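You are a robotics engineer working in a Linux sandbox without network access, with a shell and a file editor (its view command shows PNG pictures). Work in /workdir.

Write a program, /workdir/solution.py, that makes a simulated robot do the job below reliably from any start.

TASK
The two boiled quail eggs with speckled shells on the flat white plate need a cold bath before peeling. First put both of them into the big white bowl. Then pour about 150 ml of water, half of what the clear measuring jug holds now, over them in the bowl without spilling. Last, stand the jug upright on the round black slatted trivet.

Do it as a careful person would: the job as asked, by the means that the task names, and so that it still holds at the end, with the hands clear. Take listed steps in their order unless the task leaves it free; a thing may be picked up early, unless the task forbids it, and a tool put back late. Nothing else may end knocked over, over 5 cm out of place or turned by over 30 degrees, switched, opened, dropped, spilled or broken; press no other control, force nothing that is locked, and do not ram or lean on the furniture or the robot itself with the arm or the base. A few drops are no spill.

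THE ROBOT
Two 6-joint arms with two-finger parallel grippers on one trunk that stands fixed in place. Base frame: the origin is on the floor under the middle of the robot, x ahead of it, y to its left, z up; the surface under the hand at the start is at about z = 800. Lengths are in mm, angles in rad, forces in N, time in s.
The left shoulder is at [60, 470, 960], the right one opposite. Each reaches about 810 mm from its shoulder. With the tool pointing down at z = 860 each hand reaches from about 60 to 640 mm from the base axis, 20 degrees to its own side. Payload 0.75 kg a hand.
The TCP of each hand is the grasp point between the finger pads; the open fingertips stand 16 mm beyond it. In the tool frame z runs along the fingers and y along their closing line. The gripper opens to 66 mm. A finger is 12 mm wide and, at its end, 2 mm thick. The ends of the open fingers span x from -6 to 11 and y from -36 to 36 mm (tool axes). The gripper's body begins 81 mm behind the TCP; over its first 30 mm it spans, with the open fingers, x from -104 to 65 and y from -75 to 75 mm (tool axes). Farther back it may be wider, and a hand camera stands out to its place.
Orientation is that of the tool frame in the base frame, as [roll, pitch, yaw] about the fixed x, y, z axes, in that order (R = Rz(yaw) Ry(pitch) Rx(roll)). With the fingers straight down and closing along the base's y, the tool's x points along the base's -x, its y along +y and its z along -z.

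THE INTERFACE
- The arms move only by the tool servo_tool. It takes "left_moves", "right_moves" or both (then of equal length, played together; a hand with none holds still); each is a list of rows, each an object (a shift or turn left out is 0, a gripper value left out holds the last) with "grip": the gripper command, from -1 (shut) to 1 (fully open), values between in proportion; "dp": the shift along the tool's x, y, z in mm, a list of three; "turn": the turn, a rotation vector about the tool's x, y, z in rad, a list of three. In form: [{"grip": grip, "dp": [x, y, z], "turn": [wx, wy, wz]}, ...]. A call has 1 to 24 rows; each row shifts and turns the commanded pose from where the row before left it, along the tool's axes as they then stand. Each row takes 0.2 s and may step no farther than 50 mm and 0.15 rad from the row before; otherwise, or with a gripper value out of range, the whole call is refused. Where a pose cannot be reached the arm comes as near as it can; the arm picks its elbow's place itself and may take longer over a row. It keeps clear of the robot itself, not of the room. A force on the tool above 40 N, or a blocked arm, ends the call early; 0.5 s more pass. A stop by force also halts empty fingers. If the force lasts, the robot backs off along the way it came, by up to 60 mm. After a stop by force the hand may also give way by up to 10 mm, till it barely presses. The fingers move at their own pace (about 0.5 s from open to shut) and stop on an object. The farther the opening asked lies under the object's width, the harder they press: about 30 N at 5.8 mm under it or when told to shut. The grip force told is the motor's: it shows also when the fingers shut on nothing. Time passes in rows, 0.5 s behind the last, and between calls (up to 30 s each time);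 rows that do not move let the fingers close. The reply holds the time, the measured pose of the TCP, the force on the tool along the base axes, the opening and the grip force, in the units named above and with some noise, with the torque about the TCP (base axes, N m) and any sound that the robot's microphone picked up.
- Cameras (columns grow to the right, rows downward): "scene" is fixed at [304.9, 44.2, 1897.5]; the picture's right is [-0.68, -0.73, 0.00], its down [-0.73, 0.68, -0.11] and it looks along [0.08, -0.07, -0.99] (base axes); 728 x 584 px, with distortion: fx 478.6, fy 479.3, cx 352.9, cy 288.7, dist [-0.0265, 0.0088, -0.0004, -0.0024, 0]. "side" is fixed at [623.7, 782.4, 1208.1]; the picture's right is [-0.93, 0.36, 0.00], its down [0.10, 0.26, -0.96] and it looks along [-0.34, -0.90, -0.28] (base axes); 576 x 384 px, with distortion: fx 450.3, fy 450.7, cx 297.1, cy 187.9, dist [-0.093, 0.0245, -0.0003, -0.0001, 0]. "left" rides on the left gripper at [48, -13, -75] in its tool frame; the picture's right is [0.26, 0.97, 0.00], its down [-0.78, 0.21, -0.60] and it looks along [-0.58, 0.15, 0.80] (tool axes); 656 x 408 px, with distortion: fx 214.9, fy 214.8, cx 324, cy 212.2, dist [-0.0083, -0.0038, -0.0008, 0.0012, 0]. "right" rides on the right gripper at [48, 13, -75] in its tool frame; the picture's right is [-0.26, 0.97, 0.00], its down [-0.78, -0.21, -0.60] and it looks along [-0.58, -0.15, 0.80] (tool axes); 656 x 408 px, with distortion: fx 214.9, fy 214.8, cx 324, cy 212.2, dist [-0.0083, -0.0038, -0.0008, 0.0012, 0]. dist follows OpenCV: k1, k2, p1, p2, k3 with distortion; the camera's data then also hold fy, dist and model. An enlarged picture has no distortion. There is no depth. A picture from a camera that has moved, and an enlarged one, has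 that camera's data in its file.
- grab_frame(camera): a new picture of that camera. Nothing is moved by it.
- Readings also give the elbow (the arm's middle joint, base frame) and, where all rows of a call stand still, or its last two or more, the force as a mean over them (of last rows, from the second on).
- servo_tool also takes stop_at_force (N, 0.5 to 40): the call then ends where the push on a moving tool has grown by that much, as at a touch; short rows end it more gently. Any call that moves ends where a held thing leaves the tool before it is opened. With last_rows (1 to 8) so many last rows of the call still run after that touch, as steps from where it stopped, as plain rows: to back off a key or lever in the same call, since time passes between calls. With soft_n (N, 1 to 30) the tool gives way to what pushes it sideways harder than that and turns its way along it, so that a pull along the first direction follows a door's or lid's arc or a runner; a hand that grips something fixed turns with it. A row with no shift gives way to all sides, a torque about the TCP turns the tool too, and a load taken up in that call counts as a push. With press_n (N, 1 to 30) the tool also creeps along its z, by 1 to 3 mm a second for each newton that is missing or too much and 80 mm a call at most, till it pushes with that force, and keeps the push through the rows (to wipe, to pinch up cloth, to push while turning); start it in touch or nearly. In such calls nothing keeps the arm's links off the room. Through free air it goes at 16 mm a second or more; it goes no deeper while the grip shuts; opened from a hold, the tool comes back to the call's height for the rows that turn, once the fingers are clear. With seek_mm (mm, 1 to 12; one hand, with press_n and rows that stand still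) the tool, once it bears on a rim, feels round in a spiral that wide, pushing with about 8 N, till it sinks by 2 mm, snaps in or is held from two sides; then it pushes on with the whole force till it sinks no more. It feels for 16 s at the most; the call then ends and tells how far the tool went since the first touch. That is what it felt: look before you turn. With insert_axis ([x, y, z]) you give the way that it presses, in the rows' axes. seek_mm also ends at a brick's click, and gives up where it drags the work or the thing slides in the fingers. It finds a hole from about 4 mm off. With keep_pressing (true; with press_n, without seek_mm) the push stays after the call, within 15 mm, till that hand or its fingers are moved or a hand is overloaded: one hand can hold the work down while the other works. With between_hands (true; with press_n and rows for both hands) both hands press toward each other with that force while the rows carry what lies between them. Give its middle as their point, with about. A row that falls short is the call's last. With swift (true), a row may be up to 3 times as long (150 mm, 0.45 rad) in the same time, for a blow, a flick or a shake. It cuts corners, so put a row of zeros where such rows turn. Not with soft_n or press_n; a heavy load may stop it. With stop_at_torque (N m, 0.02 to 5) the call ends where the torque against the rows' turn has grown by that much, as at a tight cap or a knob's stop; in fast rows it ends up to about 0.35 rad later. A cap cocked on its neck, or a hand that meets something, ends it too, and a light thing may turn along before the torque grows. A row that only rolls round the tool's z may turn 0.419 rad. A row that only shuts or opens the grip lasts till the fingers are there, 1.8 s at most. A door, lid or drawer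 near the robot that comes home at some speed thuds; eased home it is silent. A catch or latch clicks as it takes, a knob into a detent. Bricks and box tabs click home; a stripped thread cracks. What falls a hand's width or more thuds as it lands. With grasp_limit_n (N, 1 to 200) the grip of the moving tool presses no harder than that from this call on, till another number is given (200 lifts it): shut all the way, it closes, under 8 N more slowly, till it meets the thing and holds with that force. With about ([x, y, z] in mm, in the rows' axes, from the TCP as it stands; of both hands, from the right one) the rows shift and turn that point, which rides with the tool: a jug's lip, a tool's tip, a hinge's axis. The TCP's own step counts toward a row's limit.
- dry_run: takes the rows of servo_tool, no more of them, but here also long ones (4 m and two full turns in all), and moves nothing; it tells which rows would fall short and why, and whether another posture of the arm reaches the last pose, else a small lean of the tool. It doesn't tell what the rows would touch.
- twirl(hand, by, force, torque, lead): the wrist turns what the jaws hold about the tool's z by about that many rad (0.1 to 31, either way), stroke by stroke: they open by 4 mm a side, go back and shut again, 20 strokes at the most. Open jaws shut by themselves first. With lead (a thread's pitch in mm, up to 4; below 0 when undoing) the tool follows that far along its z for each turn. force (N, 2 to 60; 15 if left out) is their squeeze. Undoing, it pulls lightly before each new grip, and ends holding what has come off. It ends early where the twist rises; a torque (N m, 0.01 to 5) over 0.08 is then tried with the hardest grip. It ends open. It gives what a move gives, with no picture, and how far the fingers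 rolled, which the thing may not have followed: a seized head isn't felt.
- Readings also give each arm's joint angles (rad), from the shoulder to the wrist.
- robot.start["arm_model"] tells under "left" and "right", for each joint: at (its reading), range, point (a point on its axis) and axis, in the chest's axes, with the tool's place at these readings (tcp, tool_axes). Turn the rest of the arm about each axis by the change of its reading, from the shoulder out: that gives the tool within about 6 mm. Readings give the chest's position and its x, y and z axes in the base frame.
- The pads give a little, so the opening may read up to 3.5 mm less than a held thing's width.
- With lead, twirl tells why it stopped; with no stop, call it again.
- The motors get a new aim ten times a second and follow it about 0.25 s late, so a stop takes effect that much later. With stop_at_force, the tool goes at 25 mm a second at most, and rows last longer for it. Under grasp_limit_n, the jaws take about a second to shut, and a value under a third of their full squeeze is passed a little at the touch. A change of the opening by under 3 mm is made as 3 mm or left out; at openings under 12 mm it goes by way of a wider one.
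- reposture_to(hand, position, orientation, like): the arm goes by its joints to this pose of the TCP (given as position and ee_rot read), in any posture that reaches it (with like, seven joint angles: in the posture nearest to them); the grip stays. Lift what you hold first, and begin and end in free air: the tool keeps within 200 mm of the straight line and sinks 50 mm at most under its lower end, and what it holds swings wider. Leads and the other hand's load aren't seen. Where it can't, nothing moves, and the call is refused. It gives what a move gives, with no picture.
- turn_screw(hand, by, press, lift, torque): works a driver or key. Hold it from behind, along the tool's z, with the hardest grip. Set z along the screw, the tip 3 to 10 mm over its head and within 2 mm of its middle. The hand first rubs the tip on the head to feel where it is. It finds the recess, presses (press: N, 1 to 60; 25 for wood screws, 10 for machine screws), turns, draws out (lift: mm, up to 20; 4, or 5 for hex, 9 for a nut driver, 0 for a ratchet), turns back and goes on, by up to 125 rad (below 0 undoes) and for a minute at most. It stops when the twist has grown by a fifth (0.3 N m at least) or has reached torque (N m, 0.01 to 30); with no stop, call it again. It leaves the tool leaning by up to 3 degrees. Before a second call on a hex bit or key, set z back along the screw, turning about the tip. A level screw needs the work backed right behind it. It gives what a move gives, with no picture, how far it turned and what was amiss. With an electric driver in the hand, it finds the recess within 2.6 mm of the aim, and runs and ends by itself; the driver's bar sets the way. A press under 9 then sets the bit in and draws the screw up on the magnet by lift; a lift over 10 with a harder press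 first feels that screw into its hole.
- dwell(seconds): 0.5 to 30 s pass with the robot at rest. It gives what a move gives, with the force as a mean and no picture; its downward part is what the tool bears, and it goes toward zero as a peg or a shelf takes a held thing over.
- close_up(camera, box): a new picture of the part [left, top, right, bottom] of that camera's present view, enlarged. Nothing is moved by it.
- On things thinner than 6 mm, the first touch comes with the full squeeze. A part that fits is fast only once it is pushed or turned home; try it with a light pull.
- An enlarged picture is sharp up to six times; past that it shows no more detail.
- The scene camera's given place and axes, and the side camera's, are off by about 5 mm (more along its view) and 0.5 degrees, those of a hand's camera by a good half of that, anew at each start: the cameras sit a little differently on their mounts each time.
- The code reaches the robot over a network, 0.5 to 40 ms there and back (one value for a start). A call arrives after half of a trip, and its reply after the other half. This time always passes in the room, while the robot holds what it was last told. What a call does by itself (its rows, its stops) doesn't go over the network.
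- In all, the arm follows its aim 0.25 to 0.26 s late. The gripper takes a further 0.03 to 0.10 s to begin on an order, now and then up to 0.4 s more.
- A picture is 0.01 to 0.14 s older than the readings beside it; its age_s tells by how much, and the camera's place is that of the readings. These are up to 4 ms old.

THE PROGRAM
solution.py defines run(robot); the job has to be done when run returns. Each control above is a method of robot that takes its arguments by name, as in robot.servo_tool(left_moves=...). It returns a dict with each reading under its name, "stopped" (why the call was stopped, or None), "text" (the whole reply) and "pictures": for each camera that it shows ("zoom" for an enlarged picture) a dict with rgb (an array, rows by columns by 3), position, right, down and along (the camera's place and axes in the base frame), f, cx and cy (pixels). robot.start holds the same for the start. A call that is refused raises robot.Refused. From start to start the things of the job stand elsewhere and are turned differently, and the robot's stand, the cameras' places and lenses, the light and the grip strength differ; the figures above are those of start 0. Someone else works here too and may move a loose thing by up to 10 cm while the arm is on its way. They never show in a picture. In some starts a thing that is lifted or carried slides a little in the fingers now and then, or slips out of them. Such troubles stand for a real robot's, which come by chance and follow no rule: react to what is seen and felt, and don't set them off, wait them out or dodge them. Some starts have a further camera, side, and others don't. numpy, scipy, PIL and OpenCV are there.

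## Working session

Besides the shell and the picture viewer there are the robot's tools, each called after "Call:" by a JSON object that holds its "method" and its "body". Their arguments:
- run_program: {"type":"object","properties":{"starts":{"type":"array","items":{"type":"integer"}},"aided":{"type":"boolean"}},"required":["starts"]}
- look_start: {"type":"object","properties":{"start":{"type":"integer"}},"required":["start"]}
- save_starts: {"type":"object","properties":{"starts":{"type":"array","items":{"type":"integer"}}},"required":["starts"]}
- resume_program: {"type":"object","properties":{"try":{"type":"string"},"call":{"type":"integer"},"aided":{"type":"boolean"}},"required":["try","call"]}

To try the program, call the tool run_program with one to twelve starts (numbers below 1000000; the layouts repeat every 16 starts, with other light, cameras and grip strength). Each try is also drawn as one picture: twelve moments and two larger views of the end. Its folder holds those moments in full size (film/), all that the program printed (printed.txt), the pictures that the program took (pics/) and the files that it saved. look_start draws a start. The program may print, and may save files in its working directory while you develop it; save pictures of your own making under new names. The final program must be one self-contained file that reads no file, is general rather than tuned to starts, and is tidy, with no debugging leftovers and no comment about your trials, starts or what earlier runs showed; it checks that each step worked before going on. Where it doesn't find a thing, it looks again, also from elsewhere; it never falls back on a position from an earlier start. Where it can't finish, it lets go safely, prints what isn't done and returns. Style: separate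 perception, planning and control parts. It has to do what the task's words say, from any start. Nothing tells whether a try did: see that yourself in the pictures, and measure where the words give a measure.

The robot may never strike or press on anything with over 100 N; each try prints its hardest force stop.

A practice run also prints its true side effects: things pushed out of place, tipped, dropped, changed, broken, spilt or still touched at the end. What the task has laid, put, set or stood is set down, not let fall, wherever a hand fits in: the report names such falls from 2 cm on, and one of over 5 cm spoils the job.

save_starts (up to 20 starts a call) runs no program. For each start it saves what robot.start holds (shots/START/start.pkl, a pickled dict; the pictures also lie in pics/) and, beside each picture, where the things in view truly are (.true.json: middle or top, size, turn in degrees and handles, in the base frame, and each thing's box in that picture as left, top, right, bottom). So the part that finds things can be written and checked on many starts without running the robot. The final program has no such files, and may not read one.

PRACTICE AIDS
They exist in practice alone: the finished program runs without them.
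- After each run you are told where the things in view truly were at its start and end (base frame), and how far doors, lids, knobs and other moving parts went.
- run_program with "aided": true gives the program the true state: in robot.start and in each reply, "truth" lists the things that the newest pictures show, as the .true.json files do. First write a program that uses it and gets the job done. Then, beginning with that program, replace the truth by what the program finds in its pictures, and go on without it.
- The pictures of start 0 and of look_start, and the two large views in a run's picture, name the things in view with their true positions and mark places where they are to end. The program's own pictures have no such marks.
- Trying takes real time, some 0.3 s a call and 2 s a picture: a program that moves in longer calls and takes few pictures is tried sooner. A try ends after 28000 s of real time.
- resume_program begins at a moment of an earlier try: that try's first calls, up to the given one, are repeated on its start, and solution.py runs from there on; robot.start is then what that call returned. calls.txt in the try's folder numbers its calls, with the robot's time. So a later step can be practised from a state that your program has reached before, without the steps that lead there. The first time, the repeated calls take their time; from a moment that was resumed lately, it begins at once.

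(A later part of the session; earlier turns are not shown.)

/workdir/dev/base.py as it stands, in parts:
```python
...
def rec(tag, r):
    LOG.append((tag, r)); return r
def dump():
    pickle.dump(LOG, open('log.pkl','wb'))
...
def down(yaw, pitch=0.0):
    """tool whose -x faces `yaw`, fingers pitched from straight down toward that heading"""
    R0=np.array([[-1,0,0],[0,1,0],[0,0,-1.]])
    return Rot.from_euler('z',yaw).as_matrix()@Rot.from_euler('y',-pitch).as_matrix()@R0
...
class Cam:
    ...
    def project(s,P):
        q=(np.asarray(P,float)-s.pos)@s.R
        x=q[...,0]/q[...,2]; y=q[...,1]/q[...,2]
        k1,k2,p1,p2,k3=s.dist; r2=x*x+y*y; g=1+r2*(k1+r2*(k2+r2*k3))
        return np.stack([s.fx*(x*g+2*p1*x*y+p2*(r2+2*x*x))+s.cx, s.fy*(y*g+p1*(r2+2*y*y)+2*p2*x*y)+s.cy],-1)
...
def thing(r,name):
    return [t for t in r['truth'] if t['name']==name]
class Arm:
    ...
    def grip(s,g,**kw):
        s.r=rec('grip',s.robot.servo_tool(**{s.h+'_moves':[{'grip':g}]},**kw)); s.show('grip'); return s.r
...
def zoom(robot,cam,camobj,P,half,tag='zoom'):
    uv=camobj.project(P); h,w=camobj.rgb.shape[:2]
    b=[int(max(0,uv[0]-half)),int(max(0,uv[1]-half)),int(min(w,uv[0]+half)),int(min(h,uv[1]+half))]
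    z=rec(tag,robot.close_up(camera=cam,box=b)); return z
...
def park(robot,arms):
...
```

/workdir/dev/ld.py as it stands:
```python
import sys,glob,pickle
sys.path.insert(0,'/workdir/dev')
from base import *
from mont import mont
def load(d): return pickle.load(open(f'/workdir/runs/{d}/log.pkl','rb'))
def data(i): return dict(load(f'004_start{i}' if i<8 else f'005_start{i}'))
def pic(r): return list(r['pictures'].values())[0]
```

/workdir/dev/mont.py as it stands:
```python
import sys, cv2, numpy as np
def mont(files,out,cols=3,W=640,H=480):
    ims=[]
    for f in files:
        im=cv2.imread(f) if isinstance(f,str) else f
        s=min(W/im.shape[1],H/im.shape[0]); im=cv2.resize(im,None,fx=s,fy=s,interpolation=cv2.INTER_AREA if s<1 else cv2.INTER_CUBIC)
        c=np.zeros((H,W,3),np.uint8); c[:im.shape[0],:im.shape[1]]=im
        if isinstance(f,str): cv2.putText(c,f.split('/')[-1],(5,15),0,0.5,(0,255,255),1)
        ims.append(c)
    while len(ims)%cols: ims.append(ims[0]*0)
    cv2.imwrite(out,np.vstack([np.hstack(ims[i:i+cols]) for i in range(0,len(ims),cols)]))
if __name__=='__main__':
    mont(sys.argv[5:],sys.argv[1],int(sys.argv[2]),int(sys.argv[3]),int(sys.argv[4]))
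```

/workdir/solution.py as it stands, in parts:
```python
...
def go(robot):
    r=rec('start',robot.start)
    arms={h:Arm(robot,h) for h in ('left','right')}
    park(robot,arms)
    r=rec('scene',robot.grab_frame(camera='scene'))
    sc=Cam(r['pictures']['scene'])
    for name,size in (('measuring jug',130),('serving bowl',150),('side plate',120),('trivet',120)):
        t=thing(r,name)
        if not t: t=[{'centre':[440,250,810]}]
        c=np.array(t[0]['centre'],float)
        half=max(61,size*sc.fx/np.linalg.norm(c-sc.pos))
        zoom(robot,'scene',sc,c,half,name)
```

View /workdir/dev/m.png

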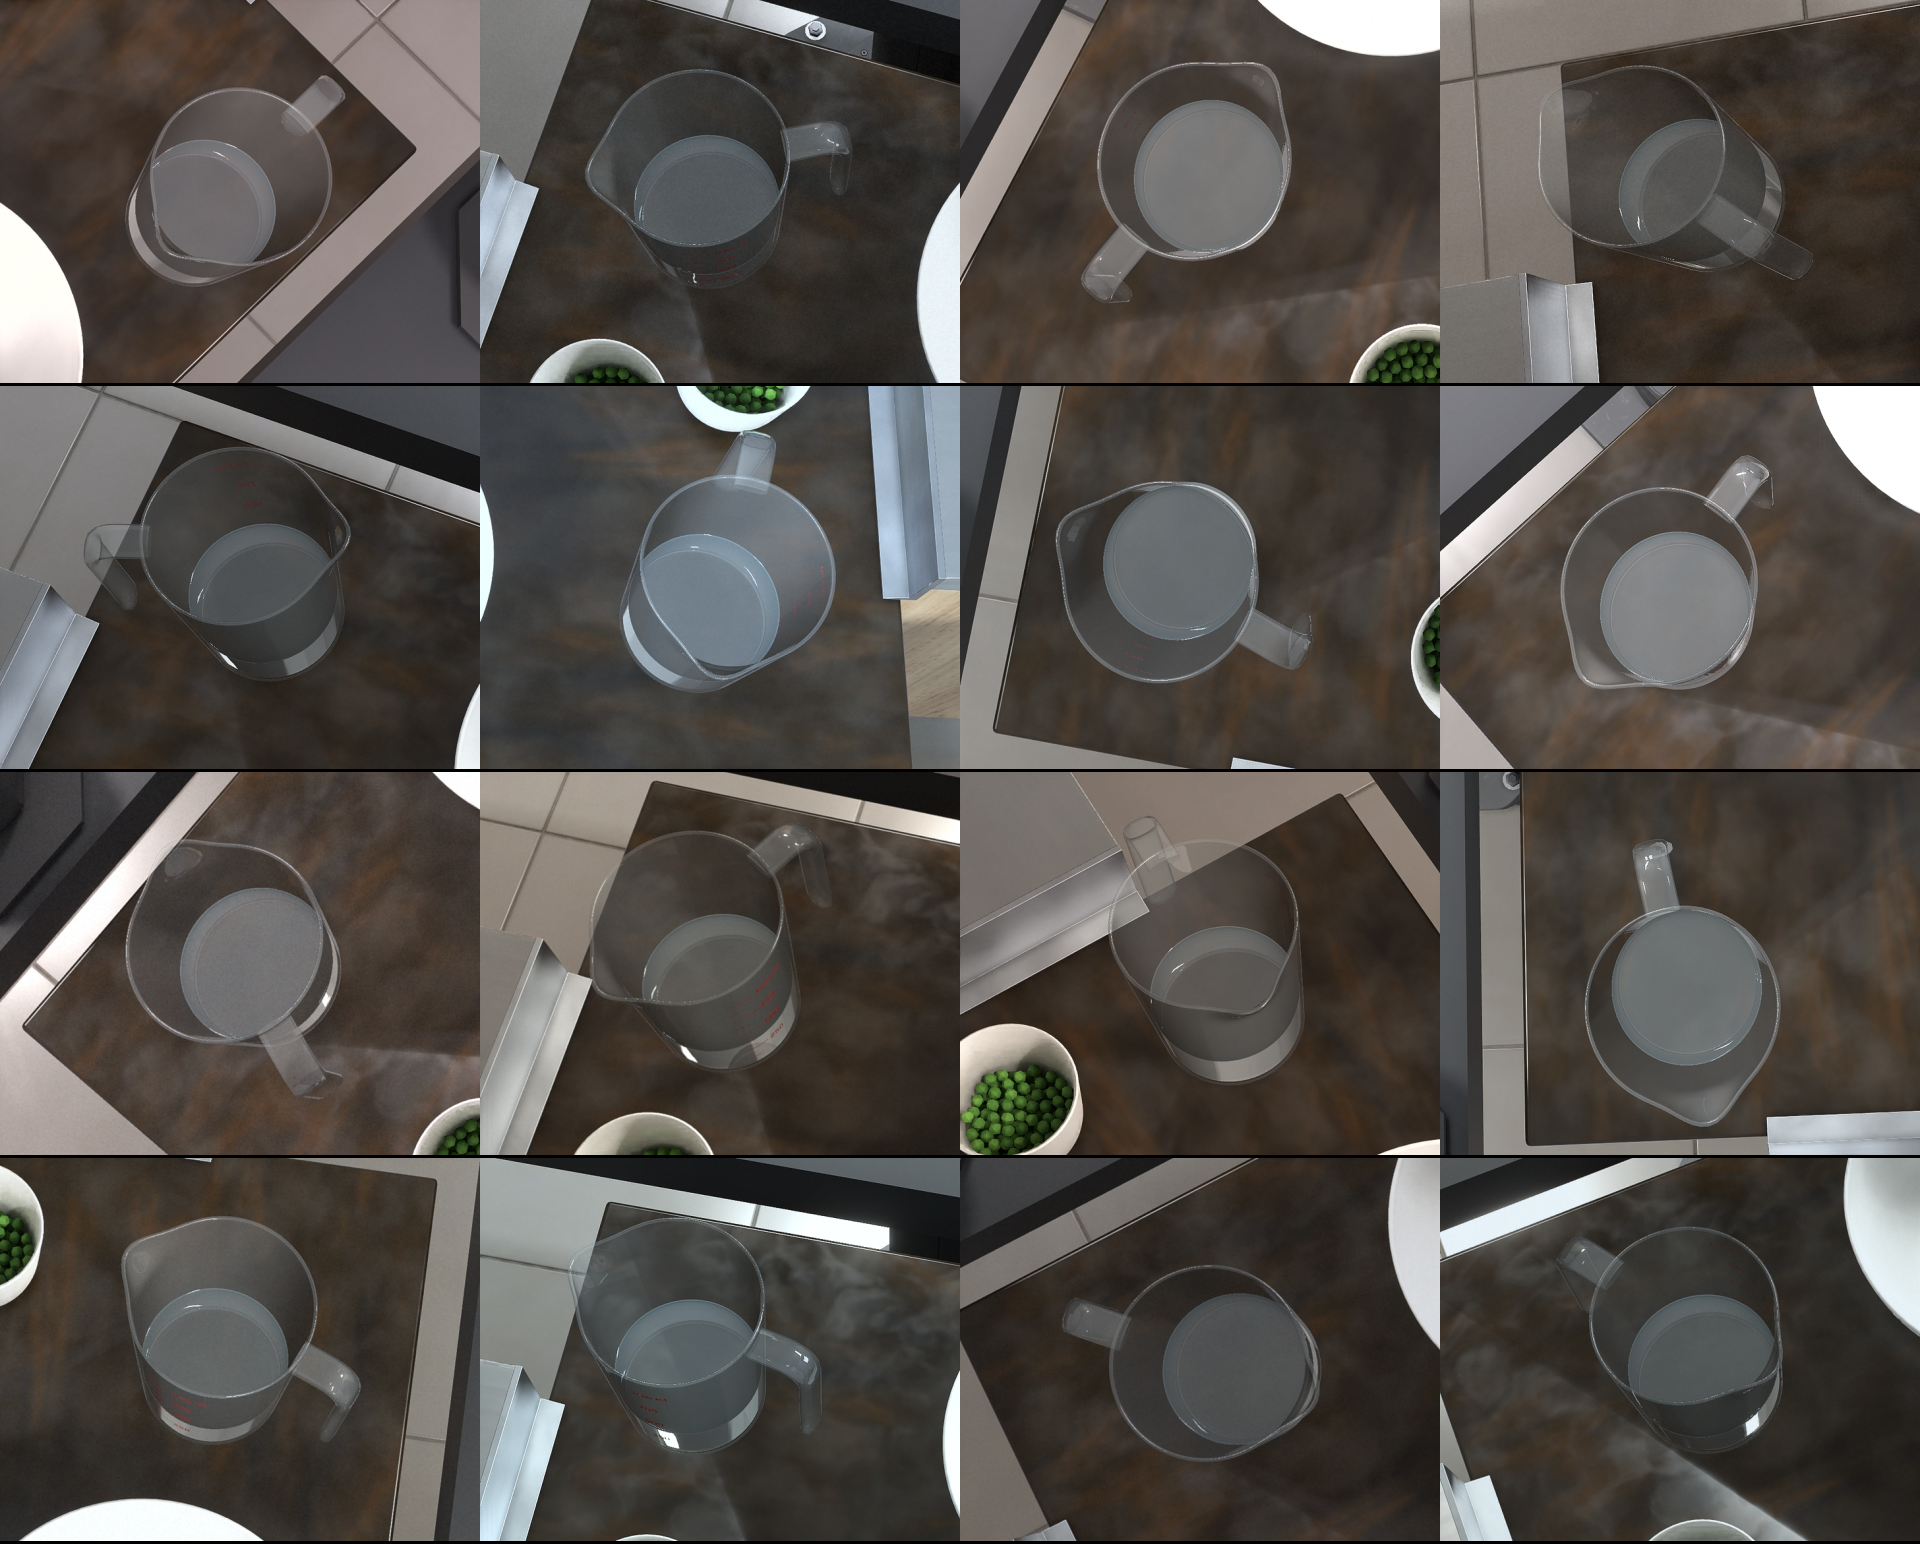

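```bash
cd /workdir; cat > dev/rect.py <<'E'
from ld import *
ims=[]
for i in (1,2,6,7,11,12):
    d=data(i); r=d['measuring jug']; cam=Cam(pic(r)); j=thing(d['scene'],'measuring jug')[0]
    c=np.array(j['centre']); y=np.radians(j['yaw']); ex=np.array([np.cos(y),np.sin(y),0]); ey=np.array([-np.sin(y),np.cos(y),0])
    u,v=np.meshgrid(np.arange(-110,110,1/3),np.arange(80,-80,-1/3))
    P=c+u[...,None]*ex+v[...,None]*ey; P[...,2]=944.5
    uv=cam.project(P).astype(np.float32)
    im=cv2.remap(cam.rgb,uv[...,0],uv[...,1],cv2.INTER_CUBIC)
    im=np.clip((im.astype(float)-np.percentile(im,2))*255/(np.percentile(im,97)-np.percentile(im,2)),0,255).astype(np.uint8)[...,::-1].copy()
    for k in range(-100,101,20):
        cv2.line(im,(int((k+110)*3),0),(int((k+110)*3),8),(0,255,0)); cv2.putText(im,str(k),(int((k+110)*3)-8,20),0,0.35,(0,255,0))
    for k in range(-60,61,20):
        cv2.line(im,(0,int((80-k)*3)),(8,int((80-k)*3)),(0,255,0))
    ims.append(im)
mont(ims,'dev/m.png',3,660,480)
E
cd dev; python3 rect.py; mv dev/m.png . 2>/dev/null; cd ..; python3 dev/rect.py
```

```text
(no output)
```

View /workdir/dev/m.png

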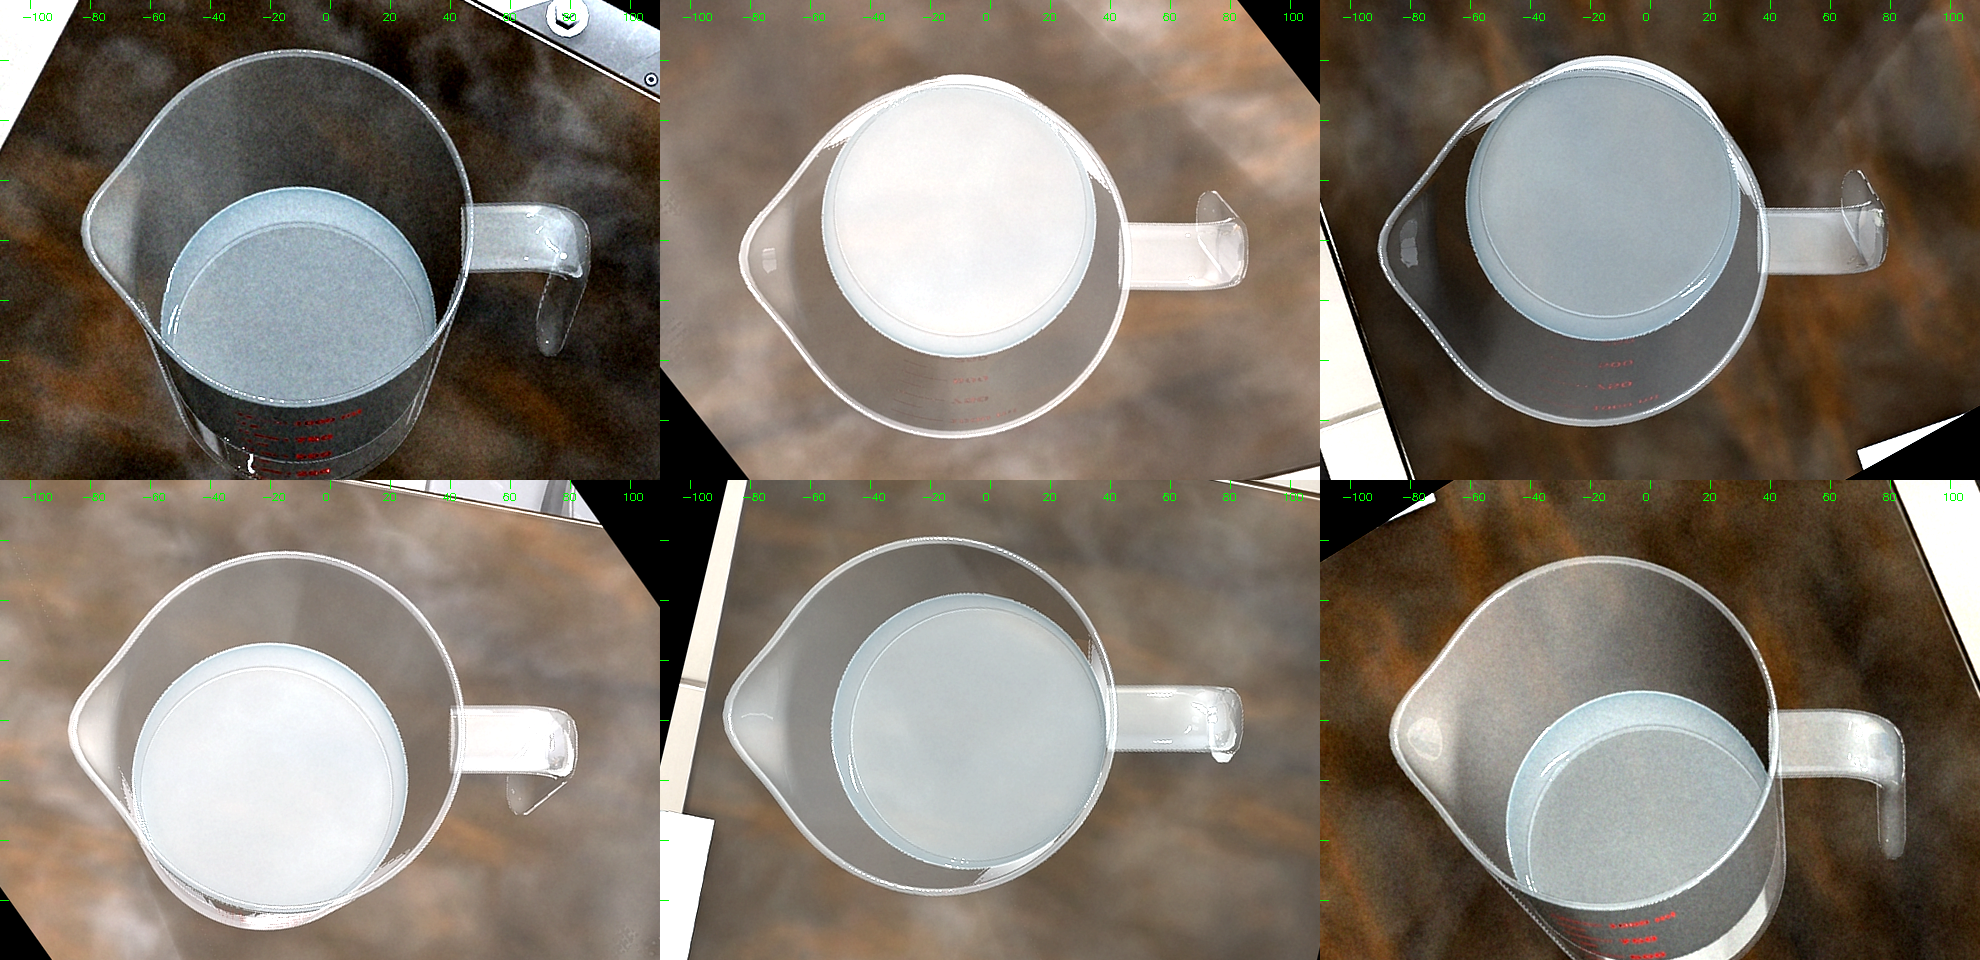

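```bash
cd /workdir; cat > dev/overlay.py <<'E'
from ld import *
def circ(c,r,z,n=90):
    a=np.linspace(0,2*np.pi,n); return np.stack([c[0]+r*np.cos(a),c[1]+r*np.sin(a),np.full(n,z)],1)
def draw(im,cam,P,col=(0,255,0),s=1):
    ok=((P-cam.pos)@cam.R[:,2])>20
    uv=cam.project(P[ok])
    for u in uv:
        if abs(u).max()<3000: cv2.circle(im,(int(round((u[0]+.5)*s-.5)),int(round((u[1]+.5)*s-.5))),1,col,-1)
def overlay(r,truth=None):
    cam=Cam(pic(r)); im=cam.rgb[...,::-1].copy()
    for t in truth or r['truth']:
        c=np.array(t['centre'])
        if t['name']=='serving bowl': draw(im,cam,circ(c,124,900))
        if t['name']=='side plate': draw(im,cam,circ(c,99,820))
        if t['name']=='trivet': draw(im,cam,circ(c,90,818))
        if t['name'].startswith('cup'): draw(im,cam,circ(c,47,875))
        if t['name']=='quail egg': draw(im,cam,c[None],(0,0,255))
        if t['name']=='measuring jug':
            y=np.radians(t['yaw']); a=c-15*np.array([np.cos(y),np.sin(y),0]); draw(im,cam,circ(a,59,945),(0,255,255))
    return im
if __name__=='__main__':
    L=dict(load('003_start1')); ims=[overlay(L[k]) for k in ('g0','g1','g2')]
    for i in (0,2,7):
        s=pickle.load(open(f'/workdir/shots/{i}/start.pkl','rb'))
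        ims.append(overlay({'pictures':{'a':s['pictures']['right']}},data(i)['start']['truth']))
    mont(ims,'/workdir/dev/m.png',3,656,408)
E
python3 dev/overlay.py
```

```text
(no output)
```

View /workdir/dev/m.png

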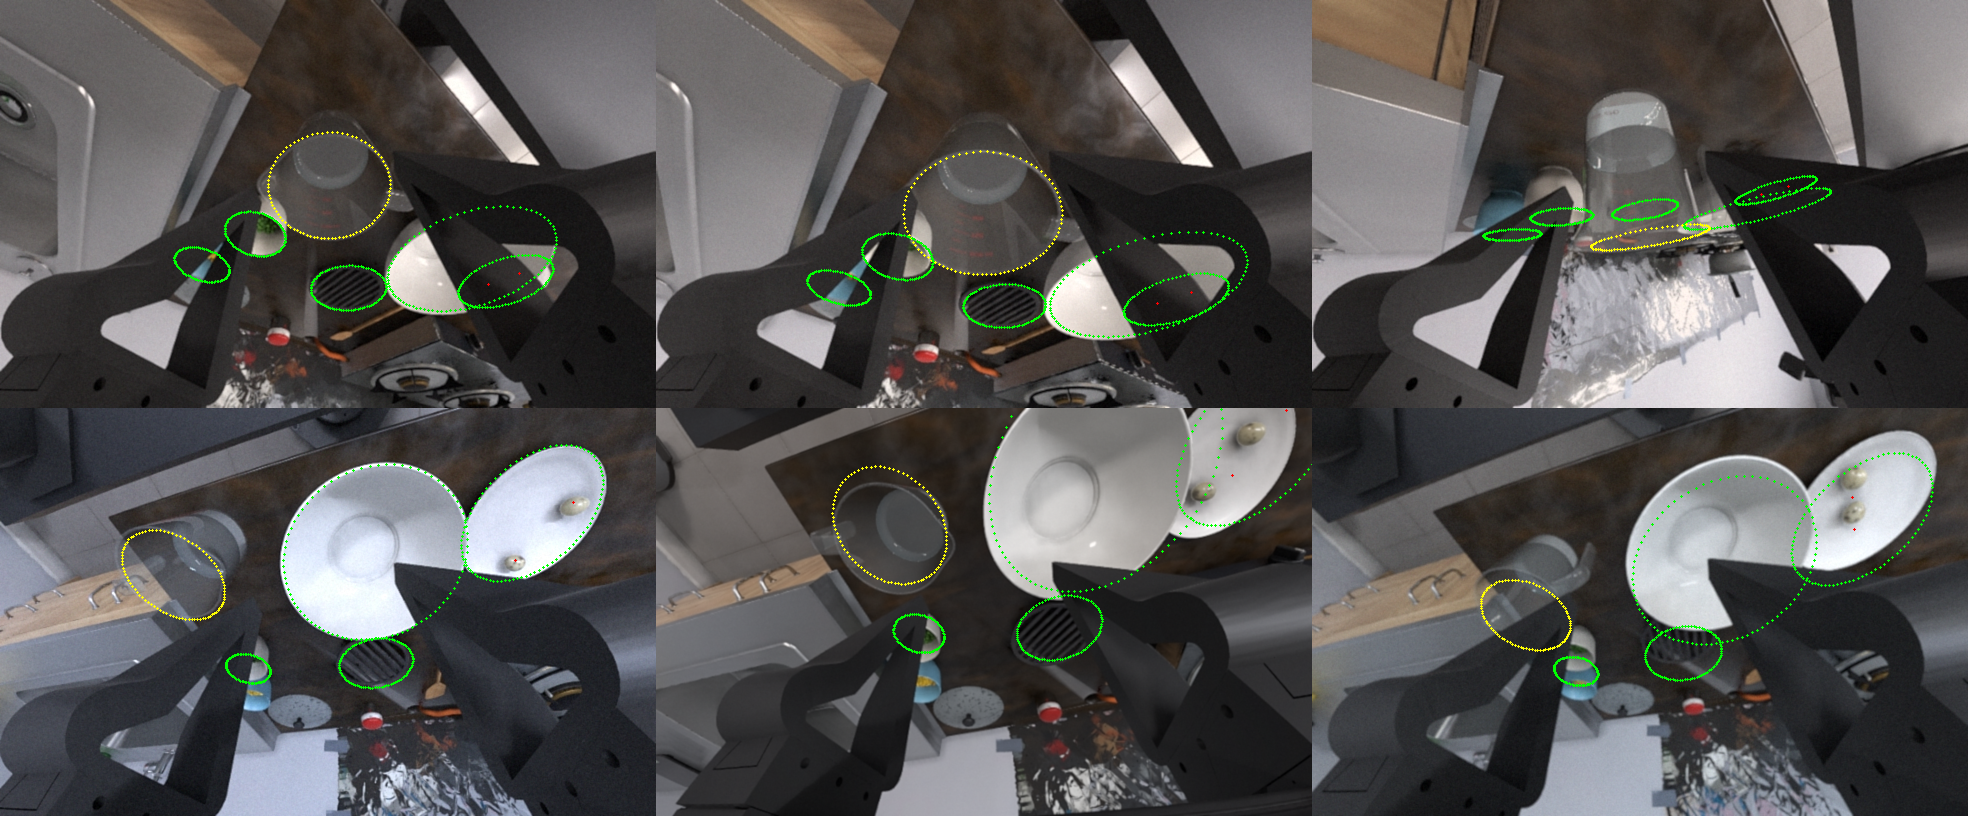

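```bash
cd /workdir; cat dev/base.py > solution.py; cat >> solution.py <<'E'
def run(robot):
    try: go(robot)
    finally: dump()
def jug(r):
    j=thing(r,'measuring jug')[0]; return j
def go(robot):
    r=rec('start',robot.start)
    arms={h:Arm(robot,h) for h in ('left','right')}
    park(robot,arms)
    A=arms['right']
    r=rec('scene',robot.grab_frame(camera='scene'))
    side=Cam(robot.start['pictures']['side'])
    for pitch,depth in ((0,100),(0.5,112),(0.5,95)):
        j=jug(robot.dwell(seconds=0.5)); c=np.array(j['centre']); y=np.radians(j['yaw']); e=np.array([np.cos(y),np.sin(y),0])
        axis=c-15*e; axis[2]=800
        R=down(y+np.pi if y<0 else y-np.pi,pitch)
        p=axis+(95 if depth>100 or pitch==0 else 92)*e+[0,0,depth]
        A.go(p-70*R[:,2]+[0,0,60],R,grip=1)
        A.go(p-60*R[:,2],R)
        rec('pre',robot.grab_frame(camera='right'))
        A.go(p,R,step=15)
        rec('at',robot.grab_frame(camera='right'))
        A.grip(-1); print(jug(A.r))
        A.go(p+[0,0,100],step=10); print(jug(A.r))
        rec('up',robot.grab_frame(camera='right'))
        zoom(robot,'side',side,axis+[0,0,190]+20*e,75)
        print(jug(robot.dwell(seconds=8)))
        A.go(p+[0,0,5],step=10); print(jug(A.r))
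        A.grip(1); print(jug(A.r))
        A.go(p-70*R[:,2]+[0,0,30],step=20)
        rec('scene',robot.grab_frame(camera='scene'))
E
```

```text
(no output)
```

Call:
{"method": "run_program", "body": {"starts": [15], "aided": true}}

```text
start 15: the program ran to its end; ended at 74 s after 47 calls; force stops 1, the hardest at 40 N; side effects: jug tipped; spilled 297 ml or g; jug is still touched; something was spilt; picture: runs/006_start15/film.png
truly, at the start (base frame, mm): quail egg middle [415.0, 275.0, 819.0], turned -144.0 degrees; serving bowl middle [370.0, 10.0, 850.0], turned -90.0 degrees; quail egg middle [358.0, 301.0, 819.0], turned 112.0 degrees; measuring jug middle [365.0, -242.0, 872.0], turned -146.0 degrees; trivet middle [628.0, -37.0, 809.0], turned -7.0 degrees; side plate middle [380.0, 250.0, 810.0], turned -90.0 degrees; cup of peas middle [530.0, -290.0, 838.0], turned -90.0 degrees; right burner knob middle [539.0, 382.0, 851.0], turned to 0.0 degrees (shut 0.0, open 160.0)
truly, at the end (base frame, mm): quail egg middle [415.0, 275.0, 819.0], turned -144.0 degrees; serving bowl middle [370.0, 10.0, 850.0], turned -90.0 degrees; quail egg middle [358.0, 301.0, 819.0], turned 112.0 degrees; measuring jug middle [257.0, -172.0, 848.0], turned 141.0 degrees; trivet middle [628.0, -37.0, 809.0], turned -7.0 degrees
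truly, parts that move: right burner knob turns from 0 (shut) to 160 (open) degrees: 0 at the start, 0 to 0 on the way, 0 at the end
1.345] [ 5.2 -5.6  0.3] F [-1.0, 2.5, 6.0] T [-0.22, -0.08, -0.09] w 65.9 0.0 q [1.503, 0.209, 0.0, 1.529, -0.494, 1.613, 2.241] None ['stops so far: 1, the hardest at 40 N']
go 56.6 cmd [ 197.16  -123.542  895.   ] err [10.84  12.042 73.   ] [ 5.1 -5.4  0.2] F [-0.6, 1.8, 5.9] T [-0.24, 0.13, -0.14] w 65.9 0.0 q [1.429, 0.22, 0.0, 1.688, -0.508, 1.429, 2.262] None ['stops so far: 1, the hardest at 40 N']
grip 57.8 cmd [ 197.16  -123.542  895.   ] err [11.94  11.542 71.3  ] [ 5.1 -5.6 -0.1] F [-0.4, 1.9, 4.1] T [-0.1, -0.12, -0.07] w 0.0 20.6 q [1.428, 0.223, 0.0, 1.691, -0.511, 1.428, 2.271] None ['stops so far: 1, the hardest at 40 N']
{'name': 'measuring jug', 'centre': [257.0, -172.0, 848.0], 'size': [173.0, 120.0, 145.0], 'yaw': 141.0, 'tilt': 86, 'foot_top_z': [750.0, 946.0], 'handles': [[206.0, -121.0, 811.0]]}
go 60.4 cmd [ 197.16  -123.542  995.   ] err [ 3.14   4.642 53.5  ] [ 2.7 -5.2 -0.1] F [0.4, -0.4, -8.7] T [0.29, 0.0, 0.1] w 0.0 20.1 q [1.447, 0.164, 0.0, 1.496, -0.503, 1.696, 2.143] None ['stops so far: 1, the hardest at 40 N']
{'name': 'measuring jug', 'centre': [257.0, -172.0, 848.0], 'size': [173.0, 120.0, 145.0], 'yaw': 141.0, 'tilt': 86, 'foot_top_z': [750.0, 946.0], 'handles': [[206.0, -121.0, 811.0]]}
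{'name': 'measuring jug', 'centre': [257.0, -172.0, 848.0], 'size': [173.0, 120.0, 145.0], 'yaw': 141.0, 'tilt': 86, 'foot_top_z': [750.0, 946.0], 'handles': [[206.0, -121.0, 811.0]]}
go 71.5 cmd [ 197.16  -123.542  900.   ] err [ 9.24  12.242 72.1  ] [ 5.2 -5.3  0. ] F [-1.0, 3.2, 6.1] T [-0.31, 0.12, -0.16] w 0.0 21.1 q [1.433, 0.216, 0.0, 1.679, -0.504, 1.445, 2.262] None ['stops so far: 1, the hardest at 40 N']
{'name': 'measuring jug', 'centre': [257.0, -172.0, 848.0], 'size': [173.0, 120.0, 145.0], 'yaw': 141.0, 'tilt': 86, 'foot_top_z': [750.0, 946.0], 'handles': [[206.0, -121.0, 811.0]]}
grip 72.6 cmd [ 197.16  -123.542  900.   ] err [ 9.94  11.942 69.6  ] [ 5.  -5.5  0.1] F [-1.4, -5.9, 2.4] T [0.19, -0.12, 0.11] w 66.0 0.1 q [1.433, 0.22, 0.0, 1.684, -0.508, 1.44, 2.265] None ['stops so far: 1, the hardest at 40 N']
{'name': 'measuring jug', 'centre': [257.0, -172.0, 848.0], 'size': [173.0, 120.0, 145.0], 'yaw': 141.0, 'tilt': 86, 'foot_top_z': [750.0, 946.0], 'handles': [[206.0, -121.0, 811.0]]}
go 74.2 cmd [ 171.079 -102.422  986.431] err [ 4.321  3.122 56.169] [ 3.1 -5.4 -0.1] F [1.1, -4.3, -7.9] T [0.28, -0.1, 0.14] w 66.0 0.1 q [1.511, 0.22, 0.0, 1.44, -0.492, 1.723, 2.204] None ['stops so far: 1, the hardest at 40 N']
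```

```bash
cd /workdir; head -32 runs/006_start15/printed.txt | cut -c1-330 | sed "s/'name': 'measuring jug', //; s/'size': \[173.0, 120.0, 145.0\], //"; python3 dev/mont.py dev/m.png 3 656 420 $(ls runs/006_start15/pics/*.png | grep -v /000_ | sed -n 2,10p)
```

```text
park 4.6 cmd [  34.165  181.153 1130.   ] err [-1.065 -4.653 -3.8  ] [ 0.8 -0.9  0.6] F [-0.9, -14.9, 8.6] T [0.06, 0.01, 0.04] w 66.0 0.1 q [1.672, -0.182, 0.0, 1.55, -0.014, 1.791, 0.017] None []
park 4.6 cmd [  34.165 -181.153 1130.   ] err [-1.065  2.953 -2.8  ] [-0.2 -0.5 -0.4] F [0.0, 13.9, 7.9] T [0.34, 0.0, -0.02] w 66.0 0.1 q [1.667, -0.194, 0.0, 1.56, -0.007, 1.782, 0.012] None []
go 8.0 cmd [ 298.677 -286.735 1030.   ] err [-2.777 -0.065 -0.1  ] [0.5 0.1 0.5] F [-10.5, -7.0, -5.2] T [-0.23, 0.22, 0.01] w 66.0 0.1 q [0.656, -0.195, 0.0, 1.887, 0.007, 1.447, 0.052] None []
go 8.9 cmd [ 298.677 -286.735  960.   ] err [2.023 1.035 7.1  ] [ 1.  -0.6  0. ] F [0.9, 0.8, 6.9] T [-0.24, 0.14, 0.03] w 66.0 0.0 q [0.649, -0.143, 0.0, 2.049, 0.007, 1.218, 0.052] None []
go 10.3 cmd [ 298.677 -286.735  900.   ] err [2.523 1.535 7.   ] [ 1.  -0.6 -0.2] F [2.5, 0.8, 7.4] T [-0.21, 0.18, 0.04] w 66.0 0.0 q [0.649, -0.052, 0.0, 2.169, 0.009, 1.004, 0.052] None []
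grip 11.5 cmd [ 298.677 -286.735  900.   ] err [1.923 1.735 6.1  ] [ 1.  -0.6 -0.2] F [2.4, 0.0, 9.8] T [-0.12, 0.15, -0.03] w 21.8 26.0 q [0.651, -0.051, 0.0, 2.173, 0.009, 1.002, 0.054] None []
{'centre': [364.0, -242.0, 873.0], 'yaw': -147.0, 'tilt': 0, 'foot_top_z': [800.0, 945.0], 'handles': [[297.0, -286.0, 880.0]]}
go 14.0 cmd [ 298.677 -286.735 1000.   ] err [ -1.977  -0.565 -13.4  ] [-1.  2.  0.] F [1.0, 1.7, -13.9] T [0.06, -0.03, -0.06] w 21.6 25.8 q [0.653, -0.14, 0.0, 1.977, 0.007, 1.342, 0.056] None []
{'centre': [334.0, -257.0, 909.0], 'yaw': -142.0, 'tilt': 36, 'foot_top_z': [800.0, 1019.0], 'handles': [[286.0, -295.0, 963.0]]}
{'centre': [336.0, -257.0, 913.0], 'yaw': -142.0, 'tilt': 36, 'foot_top_z': [803.0, 1023.0], 'handles': [[288.0, -294.0, 966.0]]}
go 25.2 cmd [ 298.677 -286.735  905.   ] err [1.623 1.035 6.7  ] [ 0.8 -0.6 -0.2] F [0.6, -0.9, 8.7] T [-0.19, 0.13, 0.04] w 21.8 25.8 q [0.651, -0.063, 0.0, 2.162, 0.007, 1.025, 0.058] None []
{'centre': [360.0, -238.0, 875.0], 'yaw': -142.0, 'tilt': 2, 'foot_top_z': [799.0, 951.0], 'handles': [[296.0, -287.0, 885.0]]}
grip 26.1 cmd [ 298.677 -286.735  905.   ] err [1.323 1.835 5.   ] [ 1.  -0.5  0. ] F [-0.6, -2.7, 2.9] T [0.09, -0.07, -0.01] w 65.6 0.1 q [0.653, -0.059, 0.0, 2.166, 0.009, 1.018, 0.054] None []
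{'centre': [359.0, -239.0, 872.0], 'yaw': -143.0, 'tilt': 0, 'foot_top_z': [800.0, 945.0], 'handles': [[295.0, -288.0, 880.0]]}
go 27.7 cmd [ 298.677 -286.735 1000.   ] err [-2.377  0.335 -9.8  ] [-0.3  1.2  0.1] F [0.4, 1.4, -8.9] T [0.27, -0.14, -0.1] w 65.6 0.0 q [0.654, -0.154, 0.0, 1.979, 0.009, 1.337, 0.056] None []
go 30.3 cmd [ 268.307 -307.342 1033.431] err [ 0.493  0.442 -1.031] [ 0.4  0.5 -0.2] F [9.4, 5.9, 7.4] T [-0.09, 0.25, -0.02] w 65.6 0.0 q [0.663, -0.632, 0.0, 2.3, 0.0, 0.976, 0.023] None []
go 31.2 cmd [ 272.136 -304.457  964.655] err [ 0.264 -0.043  7.645] [ 1.2 -0.8  0. ] F [-0.4, -0.4, 7.8] T [-0.1, 0.22, -0.04] w 65.6 0.1 q [0.661, -0.578, 0.0, 2.484, 0.0, 0.716, 0.017] None []
go 32.8 cmd [ 295.109 -287.145  912.   ] err [1.391 1.745 6.7  ] [ 1.2 -0.7  0. ] F [1.8, -1.2, 8.1] T [-0.13, 0.31, -0.07] w 65.6 0.1 q [0.663, -0.347, 0.0, 2.524, -0.002, 0.445, 0.021] None []
grip 34.0 cmd [ 295.109 -287.145  912.   ] err [1.391 2.145 5.3  ] [ 1.2 -0.7 -0.1] F [0.1, 0.3, 10.5] T [-0.3, 0.32, -0.02] w 21.7 26.0 q [0.665, -0.344, 0.0, 2.525, -0.007, 0.44, 0.028] None []
{'centre': [358.0, -239.0, 872.0], 'yaw': -144.0, 'tilt': 0, 'foot_top_z': [800.0, 945.0], 'handles': [[293.0, -286.0, 880.0]]}
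go 36.5 cmd [ 295.109 -287.145 1012.   ] err [ -2.809  -1.755 -12.3  ] [-0.7  1.6 -0.1] F [2.1, 4.1, -15.2] T [0.13, -0.21, 0.0] w 21.7 26.2 q [0.663, -0.48, 0.0, 2.306, -0.002, 0.848, 0.021] None []
{'centre': [311.0, -278.0, 906.0], 'yaw': -144.0, 'tilt': 49, 'foot_top_z': [791.0, 1022.0], 'handles': [[273.0, -305.0, 972.0]]}
{'centre': [313.0, -277.0, 910.0], 'yaw': -144.0, 'tilt': 49, 'foot_top_z': [794.0, 1026.0], 'handles': [[274.0, -305.0, 975.0]]}
go 47.4 cmd [ 295.109 -287.145  917.   ] err [ 9.191  9.545 61.6  ] [ 5.  -5.1  0.2] F [-1.0, 0.5, -6.6] T [0.39, -0.37, 0.03] w 18.7 26.1 q [0.665, -0.471, 0.0, 2.431, 0.005, 0.56, 0.016] stopped in row 9 (right hand): the force on the tool passed its limit at 40 N (the readings are from after the stop); the commanded pose is n
{'centre': [321.0, -269.0, 894.0], 'yaw': -145.0, 'tilt': 52, 'foot_top_z': [778.0, 1010.0], 'handles': [[284.0, -294.0, 961.0]]}
grip 48.5 cmd [ 295.109 -287.145  917.   ] err [ 8.591  8.845 61.1  ] [ 4.8 -4.9  0. ] F [2.2, 0.6, -3.1] T [0.08, 0.02, -0.01] w 65.9 0.0 q [0.667, -0.471, 0.0, 2.429, 0.002, 0.567, 0.023] None ['stops so far: 1, the hardest at 40 N']
{'centre': [257.0, -172.0, 848.0], 'yaw': 141.0, 'tilt': 86, 'foot_top_z': [750.0, 946.0], 'handles': [[206.0, -121.0, 811.0]]}
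go 50.1 cmd [ 268.307 -307.342 1003.431] err [ 0.893  1.842 50.569] [ 4.4 -4.3 -0.1] F [3.4, 0.6, -8.9] T [0.21, -0.15, 0.03] w 65.9 0.0 q [0.667, -0.7, 0.0, 2.304, -0.002, 0.932, 0.028] None ['stops so far: 1, the hardest at 40 N']
go 54.1 cmd [ 171.079 -102.422 1016.431] err [ 1.221 -1.878 66.269] [ 4.6 -5.8  0.5] F [1.4, -16.7, -8.4] T [0.24, -0.14, 0.16] w 65.9 0.0 q [1.522, 0.178, 0.0, 1.363, -0.508, 1.803, 2.157] None ['stops so far: 1, the hardest at 40 N']
go 55.0 cmd [ 174.805 -105.44   947.655] err [ 5.495  6.84  71.345] [ 5.2 -5.6  0.3] F [-1.0, 2.5, 6.0] T [-0.22, -0.08, -0.09] w 65.9 0.0 q [1.503, 0.209, 0.0, 1.529, -0.494, 1.613, 2.241] None ['stops so far: 1, the hardest at 40 N']
go 56.6 cmd [ 197.16  -123.542  895.   ] err [10.84  12.042 73.   ] [ 5.1 -5.4  0.2] F [-0.6, 1.8, 5.9] T [-0.24, 0.13, -0.14] w 65.9 0.0 q [1.429, 0.22, 0.0, 1.688, -0.508, 1.429, 2.262] None ['stops so far: 1, the hardest at 40 N']
grip 57.8 cmd [ 197.16  -123.542  895.   ] err [11.94  11.542 71.3  ] [ 5.1 -5.6 -0.1] F [-0.4, 1.9, 4.1] T [-0.1, -0.12, -0.07] w 0.0 20.6 q [1.428, 0.223, 0.0, 1.691, -0.511, 1.428, 2.271] None ['stops so far: 1, the hardest at 40 N']
```

View /workdir/dev/m.png

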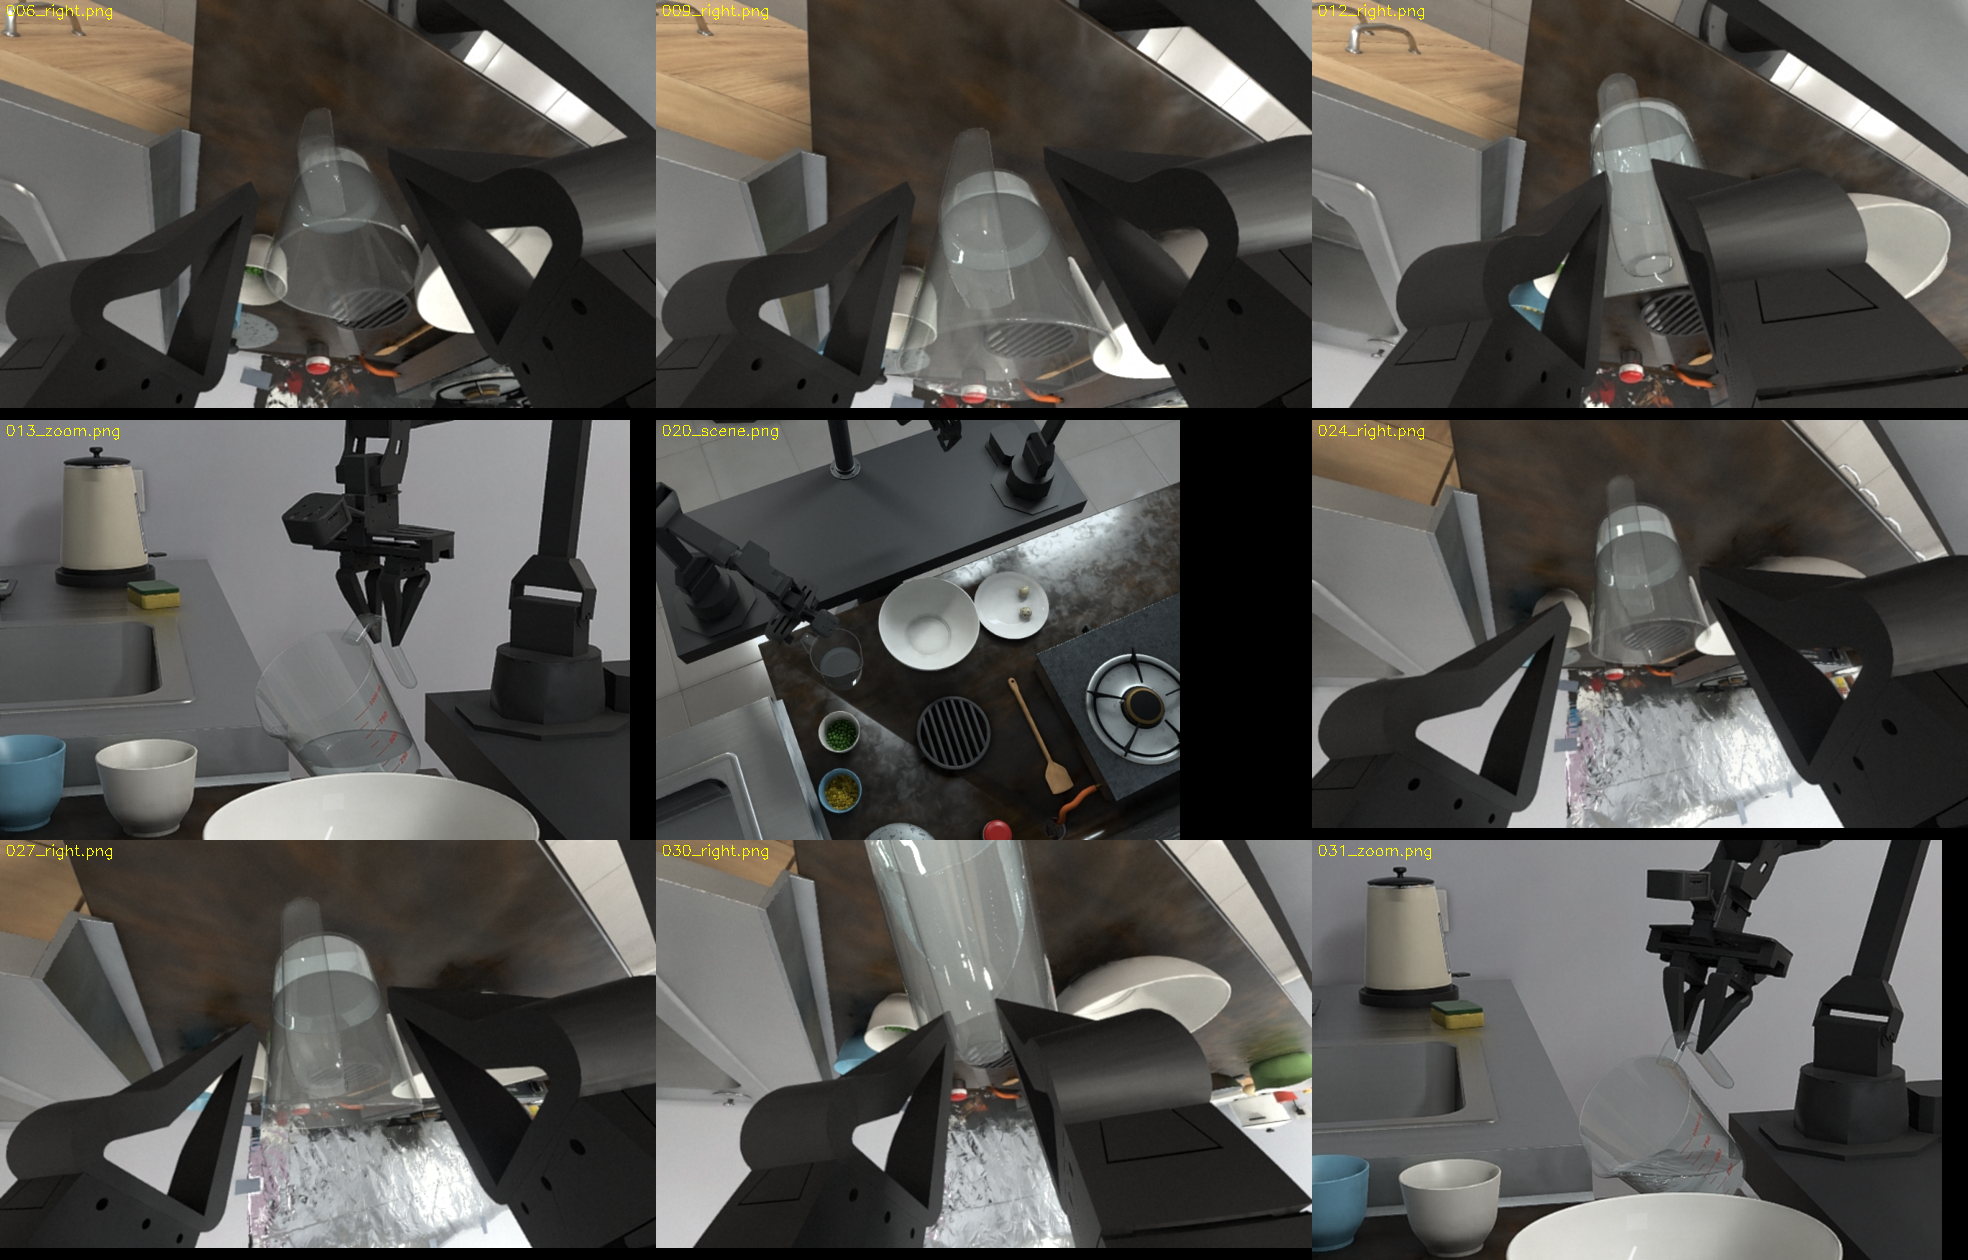

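```bash
cd /workdir; cat > dev/rim0.py <<'E'
from ld import *
from scipy.ndimage import map_coordinates, gaussian_filter1d
from scipy.optimize import least_squares
def model_r(a,R,S,w,p): 
    d=np.abs((a+np.pi)%(2*np.pi)-np.pi); return R+S*np.exp(-(d/w)**p)
res={}
allr=[]
for i in range(16):
    d=data(i); cam=Cam(pic(d['measuring jug'])); j=thing(d['scene'],'measuring jug')[0]
    g=np.log(cam.rgb.astype(np.float32).mean(2)+10)
    y=np.radians(j['yaw']); c=np.array(j['centre'])[:2]-15*np.array([np.cos(y),np.sin(y)])
    a=np.linspace(-np.pi,np.pi,180,endpoint=False)
    def prof(c,y,r,off):
        rr=r[:,None]+off; P=np.stack([c[0]+rr*np.cos(a+y+np.pi)[:,None],c[1]+rr*np.sin(a+y+np.pi)[:,None],np.full(rr.shape,944.)],-1)
        uv=cam.project(P); return map_coordinates(g,[uv[...,1],uv[...,0]],order=1,mode='nearest')
    r0=model_r(a,58.6,11.5,0.33,2); best=(-9,)
    for dx in np.arange(-16,16.1,1):
        for dy in np.arange(-16,16.1,1):
            p=prof(c+[dx,dy],y,r0,np.array([-2.2,0,2.2])); s=np.clip(p[:,1]-np.maximum(p[:,0],p[:,2]),-.03,.1).mean()
            if s>best[0]: best=(s,dx,dy)
    c=c+best[1:]; sc=1
    for it in range(3):
        off=np.arange(-4,4.01,.1); p=prof(c,y,r0*sc,off); q=-gaussian_filter1d(p,7,axis=1,order=2,mode='nearest'); k=q[:,15:-15].argmax(1)+15
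        rr=r0*sc+off[k]; pts=c+rr[:,None]*np.stack([np.cos(a+y+np.pi),np.sin(a+y+np.pi)],1)
        def f(x):
            dd=pts-x[:2]; return np.hypot(*dd.T)-x[3]*model_r(np.arctan2(dd[:,1],dd[:,0])-x[2]-np.pi,58.6,11.5,.33,2)
        x=least_squares(f,[*c,y,sc],loss='cauchy',f_scale=.3).x; c,y,sc=x[:2],x[2],x[3]
    allr.append(rr/sc); res[i]=(c,y,sc)
    print(i,round(best[0],3),c-np.array(j['centre'])[:2]+15*np.array([np.cos(y),np.sin(y)]),round(np.degrees(y)-j['yaw'],1),round(sc*58.6,2),np.median(abs(f(x))).round(2))
m=np.median(allr,0); print(np.c_[np.degrees(a),m][90:125:2].round(1).T)
x=least_squares(lambda x:model_r(a,*x)-m,[58.6,11.5,.33,2]); print(x.x,abs(x.fun).max())
pickle.dump(res,open('/workdir/dev/rim0.pkl','wb'))
E
python3 dev/rim0.py
```

```text
0 0.069 [10.093  1.71 ] -0.2 58.13 0.11
1 0.078 [-5.822  1.302] 0.2 58.65 0.25
2 0.067 [-7.548 -0.683] -1.4 58.55 0.18
3 0.081 [0.882 7.863] -1.4 58.84 0.19
4 0.085 [-0.105 -5.857] -1.1 58.94 0.32
5 0.09 [2.487 2.977] 1.9 59.17 0.2
6 0.07 [-5.677 -0.768] 0.1 58.39 0.21
7 0.063 [3.731 0.848] -1.5 59.29 0.18
8 0.068 [13.87   1.013] 1.5 58.6 0.29
9 0.06 [-11.902  -0.732] 1.7 59.34 0.32
10 0.067 [-6.383 -3.036] -1.2 58.36 0.23
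11 0.088 [-1.046 -2.278] -1.2 58.81 0.2
12 0.058 [2.309 3.048] 1.5 58.18 0.2
13 0.068 [  5.87  -10.535] -0.8 58.88 0.22
14 0.077 [7.211 0.579] 2.3 59.24 0.1
15 0.081 [-8.96   1.989] -0.7 59.23 0.12
[[ 0.   4.   8.  12.  16.  20.  24.  28.  32.  36.  40.  44.  48.  52.  56.  60.  64.  68. ]
 [70.1 69.8 68.2 66.2 63.9 62.1 60.5 59.6 59.1 58.9 58.8 58.7 58.7 58.6 58.7 58.7 58.6 58.7]]
[58.646 11.565  0.314  2.037] 0.27773109619349867
```

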